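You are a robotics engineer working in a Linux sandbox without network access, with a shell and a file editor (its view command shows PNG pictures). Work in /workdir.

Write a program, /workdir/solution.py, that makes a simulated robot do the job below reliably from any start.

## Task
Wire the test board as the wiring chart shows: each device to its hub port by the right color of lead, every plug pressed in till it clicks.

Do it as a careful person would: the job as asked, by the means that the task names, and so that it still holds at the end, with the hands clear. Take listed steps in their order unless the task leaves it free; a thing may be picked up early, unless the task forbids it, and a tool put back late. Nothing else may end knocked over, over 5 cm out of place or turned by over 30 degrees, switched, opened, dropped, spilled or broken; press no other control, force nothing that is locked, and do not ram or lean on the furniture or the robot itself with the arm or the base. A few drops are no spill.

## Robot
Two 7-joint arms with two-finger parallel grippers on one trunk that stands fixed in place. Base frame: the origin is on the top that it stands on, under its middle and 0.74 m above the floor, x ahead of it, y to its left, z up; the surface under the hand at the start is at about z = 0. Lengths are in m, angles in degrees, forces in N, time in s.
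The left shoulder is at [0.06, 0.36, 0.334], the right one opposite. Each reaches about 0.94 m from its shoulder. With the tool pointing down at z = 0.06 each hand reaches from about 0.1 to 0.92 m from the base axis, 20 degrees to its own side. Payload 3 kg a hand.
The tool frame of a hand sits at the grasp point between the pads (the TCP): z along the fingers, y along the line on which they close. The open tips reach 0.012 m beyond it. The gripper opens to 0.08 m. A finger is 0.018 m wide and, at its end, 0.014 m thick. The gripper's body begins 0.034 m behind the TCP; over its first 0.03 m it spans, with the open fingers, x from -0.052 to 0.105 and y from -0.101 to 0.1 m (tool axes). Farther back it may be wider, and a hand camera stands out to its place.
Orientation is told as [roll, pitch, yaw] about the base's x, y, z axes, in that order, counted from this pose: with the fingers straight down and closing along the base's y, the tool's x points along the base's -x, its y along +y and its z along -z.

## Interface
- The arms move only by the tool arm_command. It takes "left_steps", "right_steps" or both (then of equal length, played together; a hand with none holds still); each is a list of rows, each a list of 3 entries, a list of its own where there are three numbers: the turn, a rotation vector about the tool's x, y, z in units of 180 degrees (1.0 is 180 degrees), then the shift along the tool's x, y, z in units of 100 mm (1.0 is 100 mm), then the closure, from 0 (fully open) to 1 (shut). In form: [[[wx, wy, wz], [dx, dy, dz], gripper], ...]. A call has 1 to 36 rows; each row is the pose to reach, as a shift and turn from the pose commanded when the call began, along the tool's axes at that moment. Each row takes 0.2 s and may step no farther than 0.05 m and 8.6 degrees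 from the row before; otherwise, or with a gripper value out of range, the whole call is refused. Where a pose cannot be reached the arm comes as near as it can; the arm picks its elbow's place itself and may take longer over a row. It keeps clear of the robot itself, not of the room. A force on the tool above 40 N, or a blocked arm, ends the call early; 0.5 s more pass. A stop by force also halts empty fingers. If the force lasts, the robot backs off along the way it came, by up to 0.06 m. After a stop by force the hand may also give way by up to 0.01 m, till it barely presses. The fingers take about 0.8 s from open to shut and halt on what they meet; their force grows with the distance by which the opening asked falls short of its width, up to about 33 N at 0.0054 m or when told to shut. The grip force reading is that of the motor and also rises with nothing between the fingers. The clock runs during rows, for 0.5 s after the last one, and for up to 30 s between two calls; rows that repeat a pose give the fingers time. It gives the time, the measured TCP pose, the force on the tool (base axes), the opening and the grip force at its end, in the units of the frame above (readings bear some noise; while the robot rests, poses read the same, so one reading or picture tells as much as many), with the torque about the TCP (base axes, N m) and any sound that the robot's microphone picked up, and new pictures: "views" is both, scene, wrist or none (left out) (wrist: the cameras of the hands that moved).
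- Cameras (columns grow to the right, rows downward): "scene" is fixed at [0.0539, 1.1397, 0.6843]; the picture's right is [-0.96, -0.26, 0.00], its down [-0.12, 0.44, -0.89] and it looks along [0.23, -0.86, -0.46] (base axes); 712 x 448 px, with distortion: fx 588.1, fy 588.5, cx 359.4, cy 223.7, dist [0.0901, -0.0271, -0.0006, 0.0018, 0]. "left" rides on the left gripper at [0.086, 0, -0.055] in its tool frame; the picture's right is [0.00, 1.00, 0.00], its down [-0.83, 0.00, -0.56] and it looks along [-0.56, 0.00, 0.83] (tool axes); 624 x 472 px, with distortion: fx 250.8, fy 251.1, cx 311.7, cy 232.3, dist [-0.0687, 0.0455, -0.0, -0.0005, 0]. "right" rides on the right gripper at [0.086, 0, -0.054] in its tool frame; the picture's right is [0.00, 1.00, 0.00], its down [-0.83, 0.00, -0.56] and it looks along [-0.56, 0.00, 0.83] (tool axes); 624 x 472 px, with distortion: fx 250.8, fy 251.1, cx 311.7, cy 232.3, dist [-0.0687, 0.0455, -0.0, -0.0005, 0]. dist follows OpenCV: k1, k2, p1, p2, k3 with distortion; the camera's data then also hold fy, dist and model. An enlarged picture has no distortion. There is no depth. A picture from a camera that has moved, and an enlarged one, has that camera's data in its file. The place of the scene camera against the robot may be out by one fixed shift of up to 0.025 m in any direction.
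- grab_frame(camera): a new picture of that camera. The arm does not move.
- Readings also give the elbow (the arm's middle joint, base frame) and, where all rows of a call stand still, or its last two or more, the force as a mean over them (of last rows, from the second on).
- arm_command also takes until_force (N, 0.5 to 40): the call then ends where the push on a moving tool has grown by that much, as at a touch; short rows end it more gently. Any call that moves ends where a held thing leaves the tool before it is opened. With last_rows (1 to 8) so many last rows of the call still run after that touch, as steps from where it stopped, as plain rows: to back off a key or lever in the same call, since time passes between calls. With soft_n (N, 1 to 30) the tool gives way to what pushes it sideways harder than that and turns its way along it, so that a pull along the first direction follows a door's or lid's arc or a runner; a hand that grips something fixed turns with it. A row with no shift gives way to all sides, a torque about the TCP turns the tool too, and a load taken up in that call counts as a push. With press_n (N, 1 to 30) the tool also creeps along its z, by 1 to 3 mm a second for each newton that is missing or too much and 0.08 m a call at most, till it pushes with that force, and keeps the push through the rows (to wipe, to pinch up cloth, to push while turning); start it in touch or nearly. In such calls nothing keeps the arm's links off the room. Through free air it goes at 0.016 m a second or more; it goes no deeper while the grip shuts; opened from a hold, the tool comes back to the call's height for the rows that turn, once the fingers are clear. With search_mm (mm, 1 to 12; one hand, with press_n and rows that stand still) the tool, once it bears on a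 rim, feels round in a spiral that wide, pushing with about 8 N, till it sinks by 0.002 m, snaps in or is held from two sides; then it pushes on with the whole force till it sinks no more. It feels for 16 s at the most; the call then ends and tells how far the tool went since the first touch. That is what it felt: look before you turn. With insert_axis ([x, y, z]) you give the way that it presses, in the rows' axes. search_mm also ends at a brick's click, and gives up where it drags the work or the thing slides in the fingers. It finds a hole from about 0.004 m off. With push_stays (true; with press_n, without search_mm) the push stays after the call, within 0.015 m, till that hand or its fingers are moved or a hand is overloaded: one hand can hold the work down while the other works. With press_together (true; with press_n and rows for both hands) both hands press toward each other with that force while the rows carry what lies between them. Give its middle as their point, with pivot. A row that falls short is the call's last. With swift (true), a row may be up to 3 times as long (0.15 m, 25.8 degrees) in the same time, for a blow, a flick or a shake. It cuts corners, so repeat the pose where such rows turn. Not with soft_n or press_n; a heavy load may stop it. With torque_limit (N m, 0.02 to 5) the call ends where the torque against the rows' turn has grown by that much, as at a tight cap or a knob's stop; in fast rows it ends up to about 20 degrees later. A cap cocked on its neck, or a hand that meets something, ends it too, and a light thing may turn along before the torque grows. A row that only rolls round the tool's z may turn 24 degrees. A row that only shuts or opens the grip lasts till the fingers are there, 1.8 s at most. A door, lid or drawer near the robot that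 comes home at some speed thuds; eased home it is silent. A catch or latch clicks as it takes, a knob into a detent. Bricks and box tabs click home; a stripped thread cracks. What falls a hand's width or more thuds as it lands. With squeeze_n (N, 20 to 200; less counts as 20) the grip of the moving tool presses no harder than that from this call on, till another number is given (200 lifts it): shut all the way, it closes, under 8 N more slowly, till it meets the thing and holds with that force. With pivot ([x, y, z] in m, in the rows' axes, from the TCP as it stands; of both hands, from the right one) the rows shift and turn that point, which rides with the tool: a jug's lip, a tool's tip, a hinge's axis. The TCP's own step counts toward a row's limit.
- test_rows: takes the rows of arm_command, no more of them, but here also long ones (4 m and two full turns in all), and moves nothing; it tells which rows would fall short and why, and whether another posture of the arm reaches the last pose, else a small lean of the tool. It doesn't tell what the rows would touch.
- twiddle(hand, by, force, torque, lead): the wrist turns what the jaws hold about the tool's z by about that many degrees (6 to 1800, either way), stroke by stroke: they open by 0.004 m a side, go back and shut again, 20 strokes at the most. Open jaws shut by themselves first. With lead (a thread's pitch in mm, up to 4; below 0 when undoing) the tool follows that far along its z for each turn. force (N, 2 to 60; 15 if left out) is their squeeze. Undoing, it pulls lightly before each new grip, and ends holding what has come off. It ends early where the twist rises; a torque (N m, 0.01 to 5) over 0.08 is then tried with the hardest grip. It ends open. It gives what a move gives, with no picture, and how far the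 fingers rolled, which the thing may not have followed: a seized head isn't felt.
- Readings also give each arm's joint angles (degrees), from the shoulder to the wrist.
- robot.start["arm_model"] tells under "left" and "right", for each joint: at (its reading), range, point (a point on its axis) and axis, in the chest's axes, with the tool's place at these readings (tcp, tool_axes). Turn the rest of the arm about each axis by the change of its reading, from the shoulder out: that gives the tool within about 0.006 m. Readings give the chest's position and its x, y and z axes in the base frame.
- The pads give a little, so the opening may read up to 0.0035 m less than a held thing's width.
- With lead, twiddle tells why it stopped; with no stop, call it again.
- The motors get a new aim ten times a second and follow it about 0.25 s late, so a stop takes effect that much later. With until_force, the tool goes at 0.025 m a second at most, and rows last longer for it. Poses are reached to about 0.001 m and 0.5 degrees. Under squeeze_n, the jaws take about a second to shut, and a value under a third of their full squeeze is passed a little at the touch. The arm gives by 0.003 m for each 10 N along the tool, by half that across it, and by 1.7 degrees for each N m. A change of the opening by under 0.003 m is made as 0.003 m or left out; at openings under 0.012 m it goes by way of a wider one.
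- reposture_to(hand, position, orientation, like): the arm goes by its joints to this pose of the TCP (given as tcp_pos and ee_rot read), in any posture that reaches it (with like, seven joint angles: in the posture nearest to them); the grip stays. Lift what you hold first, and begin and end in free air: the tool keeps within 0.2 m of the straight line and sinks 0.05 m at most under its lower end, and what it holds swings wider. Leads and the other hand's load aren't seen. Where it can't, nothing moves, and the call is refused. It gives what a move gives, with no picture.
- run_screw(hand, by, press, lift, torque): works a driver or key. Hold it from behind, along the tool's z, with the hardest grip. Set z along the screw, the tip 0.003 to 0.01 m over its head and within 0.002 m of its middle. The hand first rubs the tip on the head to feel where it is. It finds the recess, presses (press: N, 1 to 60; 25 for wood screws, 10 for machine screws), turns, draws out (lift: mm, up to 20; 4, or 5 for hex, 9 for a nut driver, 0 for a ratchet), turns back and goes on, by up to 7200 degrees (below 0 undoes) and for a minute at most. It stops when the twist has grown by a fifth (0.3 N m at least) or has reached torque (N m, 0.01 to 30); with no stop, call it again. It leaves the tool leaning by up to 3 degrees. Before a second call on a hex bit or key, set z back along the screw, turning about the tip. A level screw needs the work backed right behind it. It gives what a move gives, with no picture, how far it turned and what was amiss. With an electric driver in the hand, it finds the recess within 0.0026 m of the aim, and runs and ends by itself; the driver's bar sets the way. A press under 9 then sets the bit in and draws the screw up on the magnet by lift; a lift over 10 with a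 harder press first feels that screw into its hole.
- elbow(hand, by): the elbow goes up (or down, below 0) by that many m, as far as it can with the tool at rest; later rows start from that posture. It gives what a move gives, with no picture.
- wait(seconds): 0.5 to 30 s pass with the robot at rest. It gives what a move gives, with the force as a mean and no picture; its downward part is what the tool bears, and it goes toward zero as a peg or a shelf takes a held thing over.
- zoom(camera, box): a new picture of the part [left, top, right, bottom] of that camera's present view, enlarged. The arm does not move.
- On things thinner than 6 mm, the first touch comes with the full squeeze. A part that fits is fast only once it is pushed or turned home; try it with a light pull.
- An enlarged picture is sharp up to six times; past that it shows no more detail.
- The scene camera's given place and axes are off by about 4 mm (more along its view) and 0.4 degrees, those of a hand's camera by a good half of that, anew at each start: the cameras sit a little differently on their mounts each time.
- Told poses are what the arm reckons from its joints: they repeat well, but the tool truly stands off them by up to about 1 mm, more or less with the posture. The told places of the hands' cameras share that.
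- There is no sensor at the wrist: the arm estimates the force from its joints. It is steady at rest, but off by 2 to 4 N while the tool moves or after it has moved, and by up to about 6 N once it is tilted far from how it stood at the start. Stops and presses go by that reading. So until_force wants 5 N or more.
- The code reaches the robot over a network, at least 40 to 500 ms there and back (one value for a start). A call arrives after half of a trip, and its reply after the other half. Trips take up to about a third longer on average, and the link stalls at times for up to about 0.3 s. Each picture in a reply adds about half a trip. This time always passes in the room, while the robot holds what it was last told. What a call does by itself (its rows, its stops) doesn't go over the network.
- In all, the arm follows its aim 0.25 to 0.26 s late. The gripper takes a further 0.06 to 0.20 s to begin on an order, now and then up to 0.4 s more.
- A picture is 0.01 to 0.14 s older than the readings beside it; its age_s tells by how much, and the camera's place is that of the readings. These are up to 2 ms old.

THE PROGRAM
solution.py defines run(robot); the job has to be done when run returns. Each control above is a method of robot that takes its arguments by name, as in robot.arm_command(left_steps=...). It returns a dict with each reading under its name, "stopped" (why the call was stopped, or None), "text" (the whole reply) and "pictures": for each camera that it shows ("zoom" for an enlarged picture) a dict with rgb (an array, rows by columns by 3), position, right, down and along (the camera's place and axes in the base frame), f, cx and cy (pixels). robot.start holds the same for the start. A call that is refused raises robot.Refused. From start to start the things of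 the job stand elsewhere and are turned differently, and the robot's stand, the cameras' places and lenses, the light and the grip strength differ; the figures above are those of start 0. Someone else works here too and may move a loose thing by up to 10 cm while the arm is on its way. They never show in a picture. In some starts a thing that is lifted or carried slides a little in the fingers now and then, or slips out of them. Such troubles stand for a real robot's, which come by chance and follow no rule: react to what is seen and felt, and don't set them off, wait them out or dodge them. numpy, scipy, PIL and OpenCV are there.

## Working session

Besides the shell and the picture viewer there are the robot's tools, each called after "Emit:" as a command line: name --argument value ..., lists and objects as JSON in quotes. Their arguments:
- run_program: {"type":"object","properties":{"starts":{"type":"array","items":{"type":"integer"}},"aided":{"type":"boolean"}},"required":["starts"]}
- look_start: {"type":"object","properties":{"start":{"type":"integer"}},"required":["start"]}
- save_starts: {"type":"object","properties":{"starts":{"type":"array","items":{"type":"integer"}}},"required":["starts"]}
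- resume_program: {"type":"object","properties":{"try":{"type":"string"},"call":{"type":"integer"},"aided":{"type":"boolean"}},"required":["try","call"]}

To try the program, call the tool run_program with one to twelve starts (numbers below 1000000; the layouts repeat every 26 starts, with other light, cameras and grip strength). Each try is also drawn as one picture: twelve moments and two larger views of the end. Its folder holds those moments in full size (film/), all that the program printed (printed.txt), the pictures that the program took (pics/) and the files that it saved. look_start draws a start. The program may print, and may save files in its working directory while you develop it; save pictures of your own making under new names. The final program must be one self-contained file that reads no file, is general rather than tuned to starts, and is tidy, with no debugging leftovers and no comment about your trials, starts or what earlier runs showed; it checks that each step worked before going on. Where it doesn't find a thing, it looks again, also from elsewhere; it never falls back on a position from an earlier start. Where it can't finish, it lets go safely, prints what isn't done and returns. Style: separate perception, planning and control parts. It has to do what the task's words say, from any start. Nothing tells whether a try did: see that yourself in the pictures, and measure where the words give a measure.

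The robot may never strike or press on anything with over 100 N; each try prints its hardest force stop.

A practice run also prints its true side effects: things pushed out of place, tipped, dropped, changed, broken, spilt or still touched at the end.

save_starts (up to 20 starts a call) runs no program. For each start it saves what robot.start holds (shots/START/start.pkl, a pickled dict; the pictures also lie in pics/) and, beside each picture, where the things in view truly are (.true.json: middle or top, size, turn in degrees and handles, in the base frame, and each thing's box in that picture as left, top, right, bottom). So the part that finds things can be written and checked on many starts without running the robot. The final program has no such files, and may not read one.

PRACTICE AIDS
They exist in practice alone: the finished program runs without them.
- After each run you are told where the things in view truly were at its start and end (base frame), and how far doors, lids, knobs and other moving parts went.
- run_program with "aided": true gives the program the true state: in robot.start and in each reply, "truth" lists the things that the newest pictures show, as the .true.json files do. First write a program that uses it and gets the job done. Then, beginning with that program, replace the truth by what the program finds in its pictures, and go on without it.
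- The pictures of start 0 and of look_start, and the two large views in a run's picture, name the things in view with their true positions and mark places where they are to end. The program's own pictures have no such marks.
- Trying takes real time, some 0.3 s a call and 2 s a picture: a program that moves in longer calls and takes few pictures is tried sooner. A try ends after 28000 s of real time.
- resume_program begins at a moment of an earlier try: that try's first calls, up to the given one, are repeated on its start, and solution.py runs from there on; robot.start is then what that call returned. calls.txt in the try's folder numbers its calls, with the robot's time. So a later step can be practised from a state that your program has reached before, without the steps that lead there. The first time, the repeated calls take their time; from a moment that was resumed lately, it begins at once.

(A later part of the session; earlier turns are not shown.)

View /workdir/runs/044_start9024/film.png

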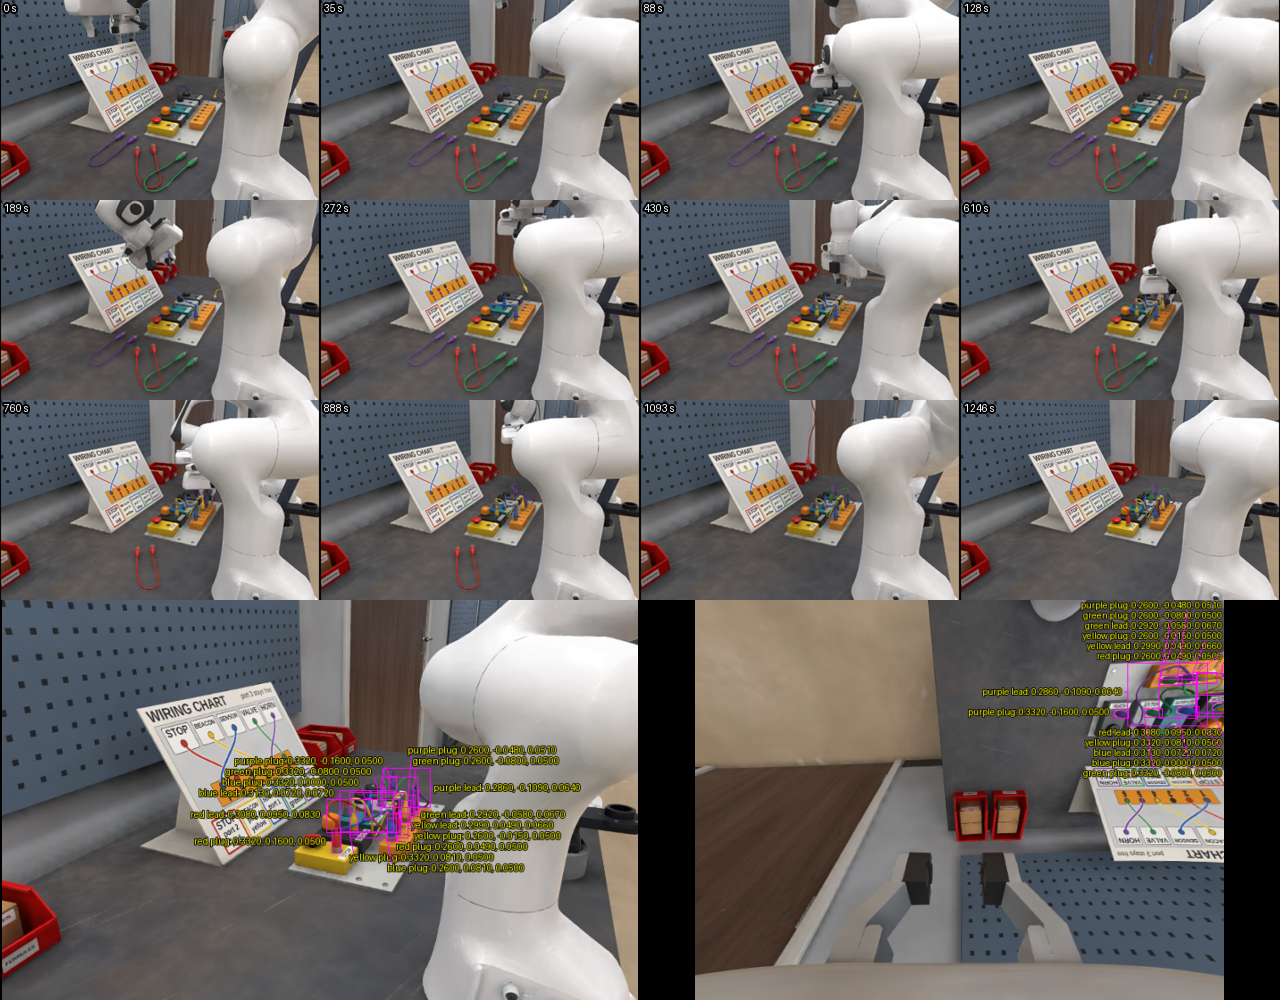

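View /workdir/runs/044_start9014/film.png

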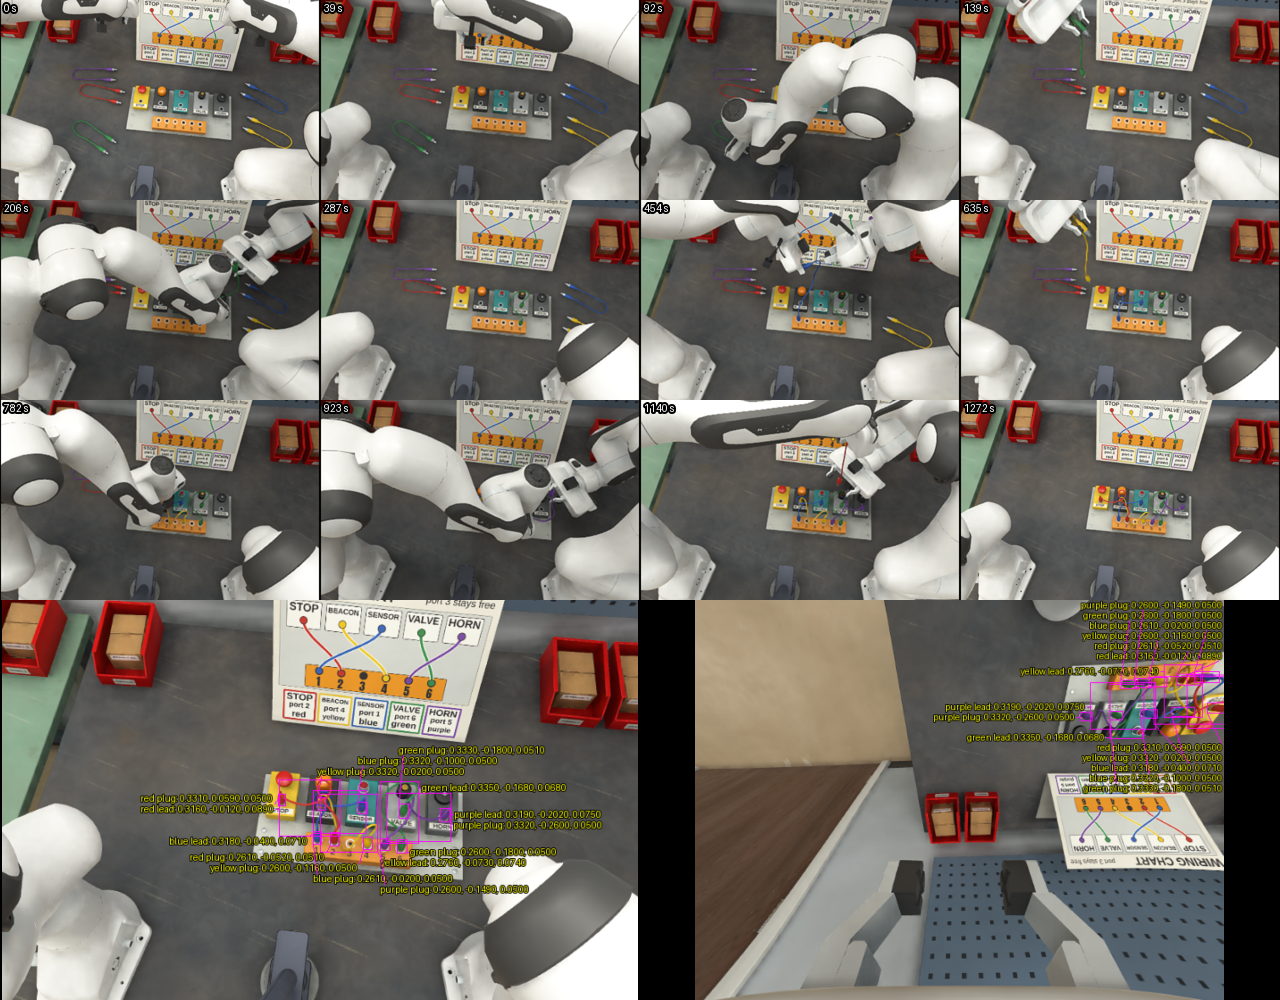

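```bash
cd /workdir && ls runs/044_start9024 runs/044_start9024/film && sed -n 1,5p runs/044_start9024/calls.txt && for d in runs/044_*; do echo $d $(grep -c -i "snap\|click" $d/calls.txt) $(grep -c -i "thud" $d/calls.txt) $(grep -c -i "pop" $d/calls.txt); done
```

```text
runs/044_start9024:
calls.txt
film
film.png
pics
printed.txt
solution.py

runs/044_start9024/film:
00_0s.png
01_35s.png
02_88s.png
03_128s.png
04_189s.png
05_272s.png
06_430s.png
07_610s.png
08_760s.png
09_888s.png
10_1093s.png
11_1246s.png
1 1.4 s arm_command
2 3.6 s arm_command
3 5.7 s reposture_to
4 7.4 s reposture_to
5 9.6 s reposture_to
runs/044_start9014 0 0 0
runs/044_start9015 0 0 0
runs/044_start9016 0 0 0
runs/044_start9017 0 0 0
runs/044_start9018 0 0 0
runs/044_start9019 0 0 0
runs/044_start9020 0 0 0
runs/044_start9021 0 0 0
runs/044_start9022 0 0 0
runs/044_start9023 0 0 0
runs/044_start9024 0 0 0
runs/044_start9025 0 0 0
```

```bash
cd /workdir && ls runs/044_start9024/pics | grep png | tr '\n' ' ' | cut -c1-3000; echo; awk '$2>540 && $2<900' runs/044_start9024/calls.txt | grep -v "wait" | awk '{printf "%s:%s:%s ", $1,$2,substr($4,1,4)}'
```

```text
000_left.png 000_right.png 000_scene.png 009_left.png 012_left.png 016_left.png 019_left.png 023_left.png 031_right.png 035_right.png 038_right.png 042_right.png 047_right.png 055_left.png 060_left.png 064_left.png 072_left.png 083_right.png 085_left.png 093_left.png 096_right.png 110_left.png 112_left.png 114_left.png 125_right.png 142_right.png 144_left.png 152_left.png 154_right.png 162_right.png 177_left.png 181_left.png 188_left.png 197_right.png 199_left.png 207_left.png 209_right.png 221_left.png 223_left.png 225_left.png 235_right.png 257_right.png 259_left.png 266_left.png 268_right.png 277_right.png 287_right.png 290_right.png 297_right.png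 306_left.png 308_right.png 315_right.png 317_left.png 328_right.png 331_right.png 333_right.png 342_left.png 359_left.png 361_right.png 369_right.png 371_left.png 377_left.png 393_right.png 396_right.png 404_right.png 412_left.png 414_right.png 421_right.png 423_left.png 435_right.png 437_right.png 439_right.png 442_right.png 451_left.png 454_left.png 467_left.png 479_left.png 505_right.png 507_right.png 509_right.png 513_right.png 516_right.png 518_right.png 526_right.png 528_right.png 530_right.png 538_right.png 540_right.png 542_right.png 551_left.png 554_left.png 571_left.png 573_right.png 580_right.png 582_left.png 590_left.png 601_left.png 604_left.png 611_left.png 621_right.png 623_left.png 630_left.png 632_right.png 642_left.png 644_left.png 646_left.png 648_left.png 657_right.png 673_right.png 675_left.png 682_left.png 684_right.png 691_right.png 704_left.png 707_left.png 713_right.png 716_right.png 

301:544.0:arm_ 302:545.8:arm_ 303:547.6:arm_ 304:549.4:arm_ 305:550.9:arm_ 306:553.3:repo 307:555.7:repo 308:557.0:repo 309:559.3:repo 310:562.0:repo 311:565.0:repo 312:566.0:repo 314:567.2:grab 316:568.4:grab 317:571.7:arm_ 318:574.3:arm_ 319:575.7:arm_ 320:577.3:arm_ 321:578.9:arm_ 323:580.1:grab 325:581.4:grab 326:586.8:repo 327:588.3:repo 328:593.9:repo 329:595.8:arm_ 331:597.0:grab 332:599.1:arm_ 333:600.6:arm_ 334:610.3:arm_ 335:612.1:arm_ 336:613.9:arm_ 337:616.2:arm_ 338:617.8:arm_ 339:625.0:repo 340:627.5:repo 341:629.0:arm_ 342:631.6:repo 343:633.9:repo 344:635.6:repo 346:636.8:grab 347:638.8:arm_ 349:640.0:grab 350:641.5:arm_ 351:643.2:arm_ 352:644.6:arm_ 353:645.6:arm_ 354:647.0:arm_ 356:648.1:grab 357:652.2:arm_ 358:653.6:repo 359:654.8:repo 360:657.1:repo 361:660.1:repo 362:661.6:repo 364:662.8:grab 366:664.0:grab 367:667.0:arm_ 368:669.6:arm_ 369:671.0:arm_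 370:672.6:arm_ 371:674.2:arm_ 373:675.4:grab 375:676.7:grab 376:679.1:arm_ 377:681.9:repo 378:683.7:repo 379:685.9:repo 380:687.4:repo 381:690.1:repo 382:691.6:repo 383:692.8:repo 386:706.6:grab 388:709.5:grab 390:712.2:grab 392:715.3:grab 393:718.5:arm_ 394:720.3:arm_ 395:721.7:repo 396:722.9:repo 397:724.0:repo 398:725.1:repo 399:727.0:arm_ 401:728.2:grab 402:730.0:arm_ 404:731.2:grab 405:732.9:arm_ 406:735.4:arm_ 407:736.4:arm_ 408:739.6:arm_ 409:740.6:arm_ 410:741.6:arm_ 411:742.9:arm_ 412:759.9:arm_ 413:761.3:arm_ 414:763.5:arm_ 416:764.7:grab 417:766.4:arm_ 418:768.9:arm_ 419:769.9:arm_ 420:773.3:arm_ 421:774.4:arm_ 422:775.6:arm_ 423:776.9:arm_ 424:793.9:arm_ 425:795.3:arm_ 426:797.5:arm_ 428:798.7:grab 429:800.5:arm_ 430:802.4:arm_ 431:803.4:arm_ 432:806.6:arm_ 433:807.6:arm_ 434:808.6:arm_ 435:809.9:arm_ 436:826.9:arm_ 437:828.3:arm_ 438:829.5:repo 439:830.6:repo 440:831.8:repo 441:833.3:repo 442:834.7:arm_ 443:836.1:arm_ 444:838.2:arm_ 445:841.0:repo 446:842.7:repo 447:844.5:repo 448:847.1:repo 449:848.7:repo 452:862.5:grab 454:865.4:grab 456:867.9:grab 457:871.2:repo 460:885.0:grab 462:887.9:grab 464:890.8:grab 465:893.4:repo 466:894.7:repo 467:896.0:repo 468:897.4:repo 469:898.6:repo 
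```

```bash
cd /workdir && python3 - <<'E'
from PIL import Image, ImageDraw
names=['451_left','454_left','467_left','479_left','551_left','554_left']
W,H=624,472
im=Image.new('RGB',(3*640,2*480))
for i,n in enumerate(names):
    p=Image.open(f'runs/044_start9024/pics/{n}.png').convert('RGB')
    p=p.crop((192,130,432,310)).resize((640,480),Image.LANCZOS)
    ImageDraw.Draw(p).text((5,5),n,fill='white')
    im.paste(p,((i%3)*640,(i//3)*480))
im.save('view/f9024.png')
E
```

```text
(no output)
```

View /workdir/view/f9024.png

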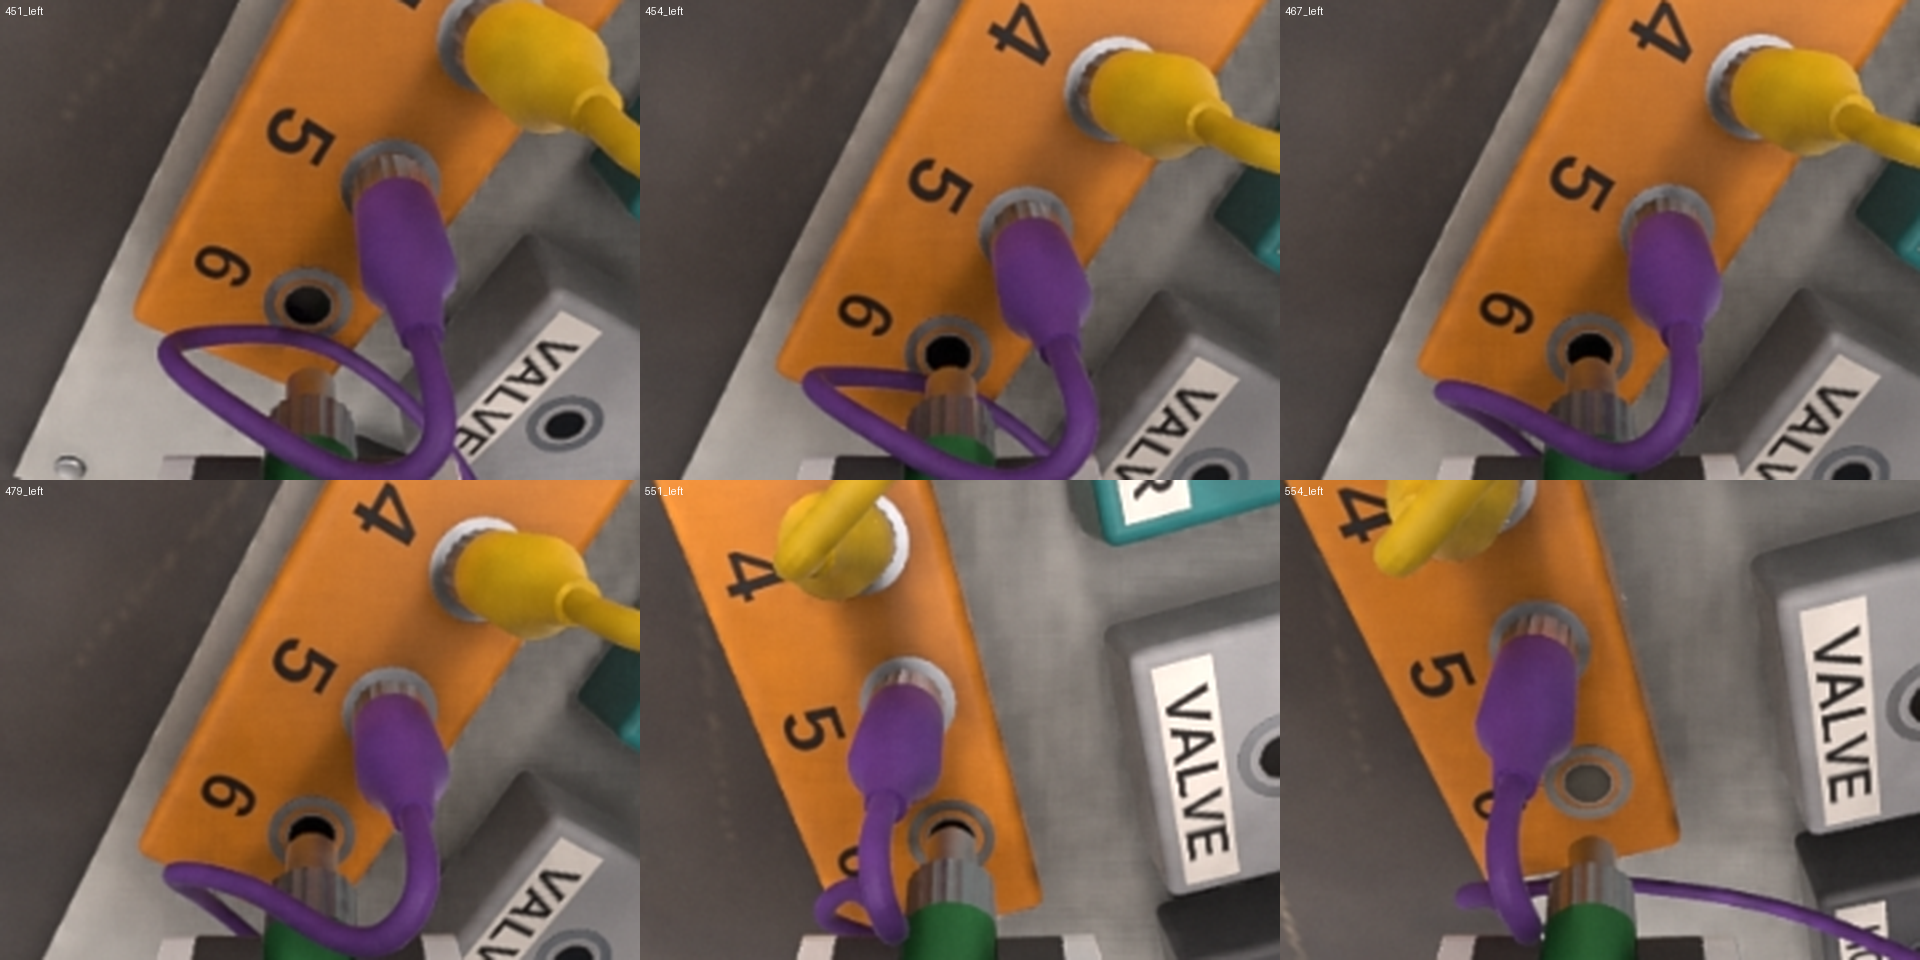

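```bash
cd /workdir && cmp solution.py runs/044_start9014/solution.py && echo same-as-tested; ls runs/044_start9014/pics | grep png | tr '\n' ' ' | cut -c1-2000; echo
python3 - <<'E'
import numpy as np
want={'red':[(0.26,0.048),(0.332,0.16)],'yellow':[(0.26,-0.016),(0.332,0.08)],'blue':[(0.26,0.08),(0.332,0)],'green':[(0.26,-0.08),(0.332,-0.08)],'purple':[(0.26,-0.048),(0.332,-0.16)]}
ends={
9014:(-.1,"0.261,-0.052,0.051;0.331,0.059,0.05|0.26,-0.116,0.05;0.332,-0.02,0.05|0.261,-0.02,0.05;0.332,-0.1,0.05|0.26,-0.18,0.05;0.333,-0.18,0.051|0.332,-0.26,0.05;0.26,-0.149,0.05"),
9015:(0,"0.26,0.049,0.05;0.333,0.16,0.05|0.261,-0.015,0.05;0.332,0.081,0.05|0.26,0.08,0.05;0.332,0.001,0.05|0.332,-0.08,0.05;0.26,-0.08,0.05|0.26,-0.048,0.05;0.332,-0.161,0.05"),
9016:(.05,"0.26,0.099,0.05;0.333,0.21,0.05|0.26,0.035,0.05;0.333,0.13,0.051|0.261,0.13,0.05;0.332,0.051,0.05|0.332,-0.03,0.05;0.26,-0.031,0.051|0.332,-0.111,0.05;0.26,0.001,0.05"),
9017:(0,"0.261,0.049,0.05;0.333,0.16,0.05|0.259,-0.015,0.05;0.333,0.08,0.05|0.332,0.0,0.05;0.26,0.08,0.05|0.332,-0.08,0.05;0.261,-0.08,0.05|0.333,-0.16,0.05;0.26,-0.049,0.051"),
9018:(0,"0.261,0.049,0.05;0.333,0.161,0.05|0.261,-0.015,0.05;0.333,0.08,0.051|0.26,0.08,0.05;0.332,0.0,0.05|0.332,-0.08,0.05;0.26,-0.081,0.051|0.332,-0.16,0.05;0.26,-0.049,0.05"),
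9019:(-.1,"0.332,0.06,0.05;0.26,-0.053,0.05|0.332,-0.02,0.05;0.26,-0.117,0.05|0.261,-0.02,0.05;0.333,-0.1,0.05|0.26,-0.18,0.05;0.333,-0.18,0.05|0.331,-0.261,0.05;0.261,-0.149,0.05"),
9020:(-.1,"0.332,0.06,0.05;0.26,-0.053,0.05|0.259,-0.117,0.05;0.331,-0.02,0.05|0.332,-0.1,0.05;0.261,-0.02,0.05|0.26,-0.18,0.05;0.331,-0.18,0.05|0.26,-0.148,0.051;0.332,-0.26,0.05"),
9021:(-.1,"0.261,-0.052,0.05;0.332,0.059,0.05|0.26,-0.117,0.05;0.331,-0.021,0.05|0.26,-0.021,0.05;0.332,-0.101,0.05|0.331,-0.18,0.05;0.26,-0.181,0.05|0.26,-0.148,0.05;0.332,-0.261,0.05"),
9022:(0,"0.26,0.049,0.05;0.332,0.161,0.05|0.26,-0.016,0.05;0.333,0.08,0.051|0.332,0.0,0.05;0.26,0.079,0.05|0.332,-0.08,0.05;0.26,-0.08,0.05|0.332,-0.16,0.05;0.26,-0.049,0.05"),
9023:(0,"0.26,0.049,0.05;0.332,0.161,0.05|0.333,0.08,0.05;0.26,-0.016,0.05|0.261,0.08,0.05;0.332,0.0,0.05|0.331,-0.079,0.05;0.261,-0.081,0.051|0.332,-0.16,0.051;0.26,-0.048,0.05"),
9024:(0,"0.26,0.049,0.05;0.332,0.16,0.05|0.26,-0.015,0.05;0.332,0.081,0.05|0.26,0.081,0.05;0.332,0.0,0.05|0.332,-0.08,0.05;0.26,-0.08,0.05|0.332,-0.16,0.05;0.26,-0.048,0.051"),
9025:(-.1,"0.332,0.06,0.05;0.26,-0.052,0.05|0.332,-0.02,0.05;0.26,-0.117,0.05|0.26,-0.02,0.05;0.332,-0.1,0.05|0.332,-0.18,0.05;0.261,-0.181,0.05|0.332,-0.26,0.05;0.259,-0.149,0.05")}
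for s,(y0,t) in ends.items():
    worst=0;zs=[]
    for c,part in zip(want,t.split('|')):
        p=np.array(sorted([list(map(float,q.split(','))) for q in part.split(';')]))
        worst=max(worst,np.linalg.norm(p[:,:2]-[0,y0]-want[c],axis=1).max()); zs+=list(p[:,2])
    print(s,'worst offset %.1f mm'%(worst*1000),'z',min(zs),max(zs))
E
```

```text
same-as-tested
000_left.png 000_right.png 000_scene.png 008_left.png 012_left.png 015_left.png 019_left.png 023_left.png 032_right.png 036_right.png 040_right.png 043_right.png 048_right.png 055_left.png 064_right.png 068_right.png 076_right.png 087_left.png 089_right.png 098_right.png 100_left.png 113_right.png 115_right.png 117_right.png 120_right.png 122_right.png 124_right.png 127_right.png 137_left.png 155_left.png 157_right.png 165_right.png 167_left.png 173_left.png 188_right.png 193_right.png 199_left.png 205_left.png 208_left.png 216_left.png 223_right.png 225_left.png 233_left.png 235_right.png 246_left.png 249_left.png 251_left.png 260_right.png 274_right.png 277_left.png 284_left.png 286_right.png 294_right.png 308_left.png 311_left.png 318_left.png 331_right.png 334_right.png 336_right.png 356_left.png 358_right.png 365_right.png 367_left.png 377_right.png 379_right.png 381_right.png 391_left.png 408_left.png 410_right.png 417_right.png 419_left.png 428_left.png 447_right.png 450_right.png 457_right.png 467_left.png 469_right.png 476_right.png 478_left.png 488_right.png 490_right.png 492_right.png 501_left.png 519_left.png 521_right.png 528_right.png 530_left.png 538_left.png 553_right.png 565_right.png 571_left.png 579_right.png 582_right.png 589_right.png 599_left.png 601_right.png 608_right.png 610_left.png 620_right.png 622_right.png 624_right.png 634_left.png 649_left.png 651_right.png 659_right.png 661_left.png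 668_left.png 677_left.png 680_left.png 686_right.png 690_right.png 

9014 worst offset 1.4 mm z 0.05 0.051
9015 worst offset 1.4 mm z 0.05 0.05
9016 worst offset 1.0 mm z 0.05 0.051
9017 worst offset 1.4 mm z 0.05 0.051
9018 worst offset 1.4 mm z 0.05 0.051
9019 worst offset 1.4 mm z 0.05 0.05
9020 worst offset 1.4 mm z 0.05 0.051
9021 worst offset 1.4 mm z 0.05 0.05
9022 worst offset 1.0 mm z 0.05 0.051
9023 worst offset 1.4 mm z 0.05 0.051
9024 worst offset 1.0 mm z 0.05 0.051
9025 worst offset 1.4 mm z 0.05 0.05
```

```bash
cd /workdir && python3 - <<'E'
from PIL import Image, ImageDraw
names=['055_left','553_right','565_right','571_left','579_right','582_right']
im=Image.new('RGB',(3*624,2*472))
for i,n in enumerate(names):
    p=Image.open(f'runs/044_start9014/pics/{n}.png').convert('RGB')
    ImageDraw.Draw(p).text((5,5),n,fill='yellow')
    im.paste(p,((i%3)*624,(i//3)*472))
im.save('view/f9014.png')
E
```

```text
(no output)
```

View /workdir/view/f9014.png

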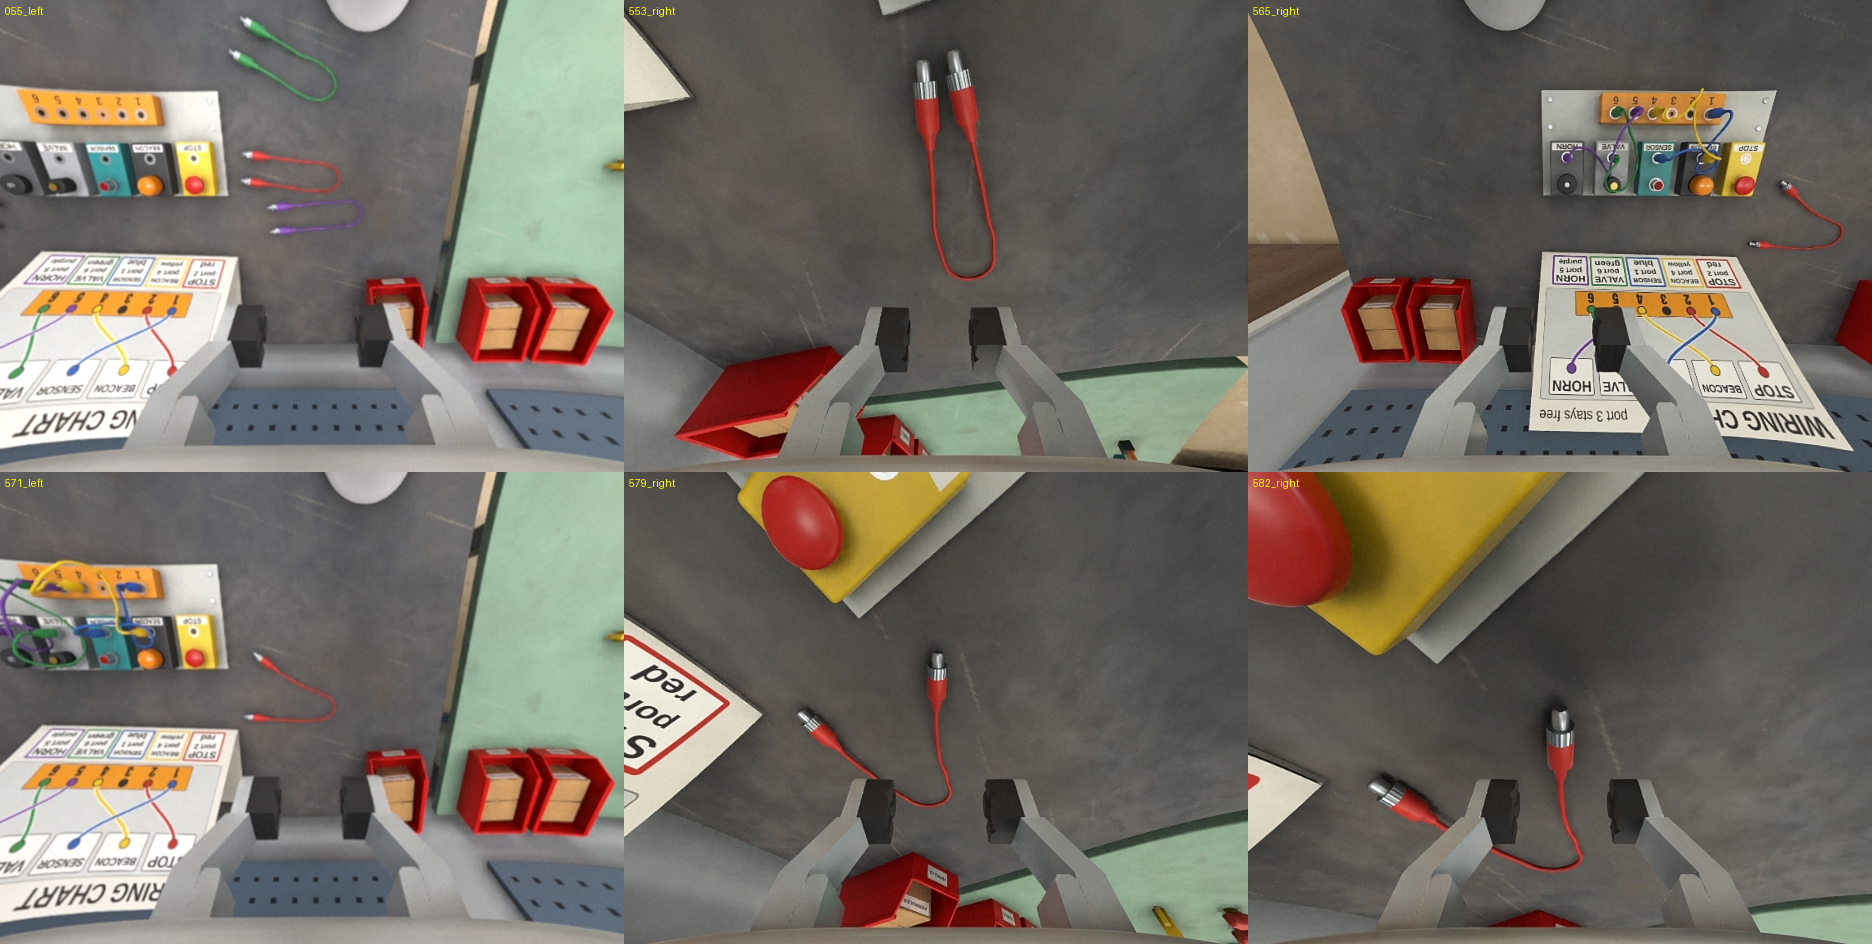

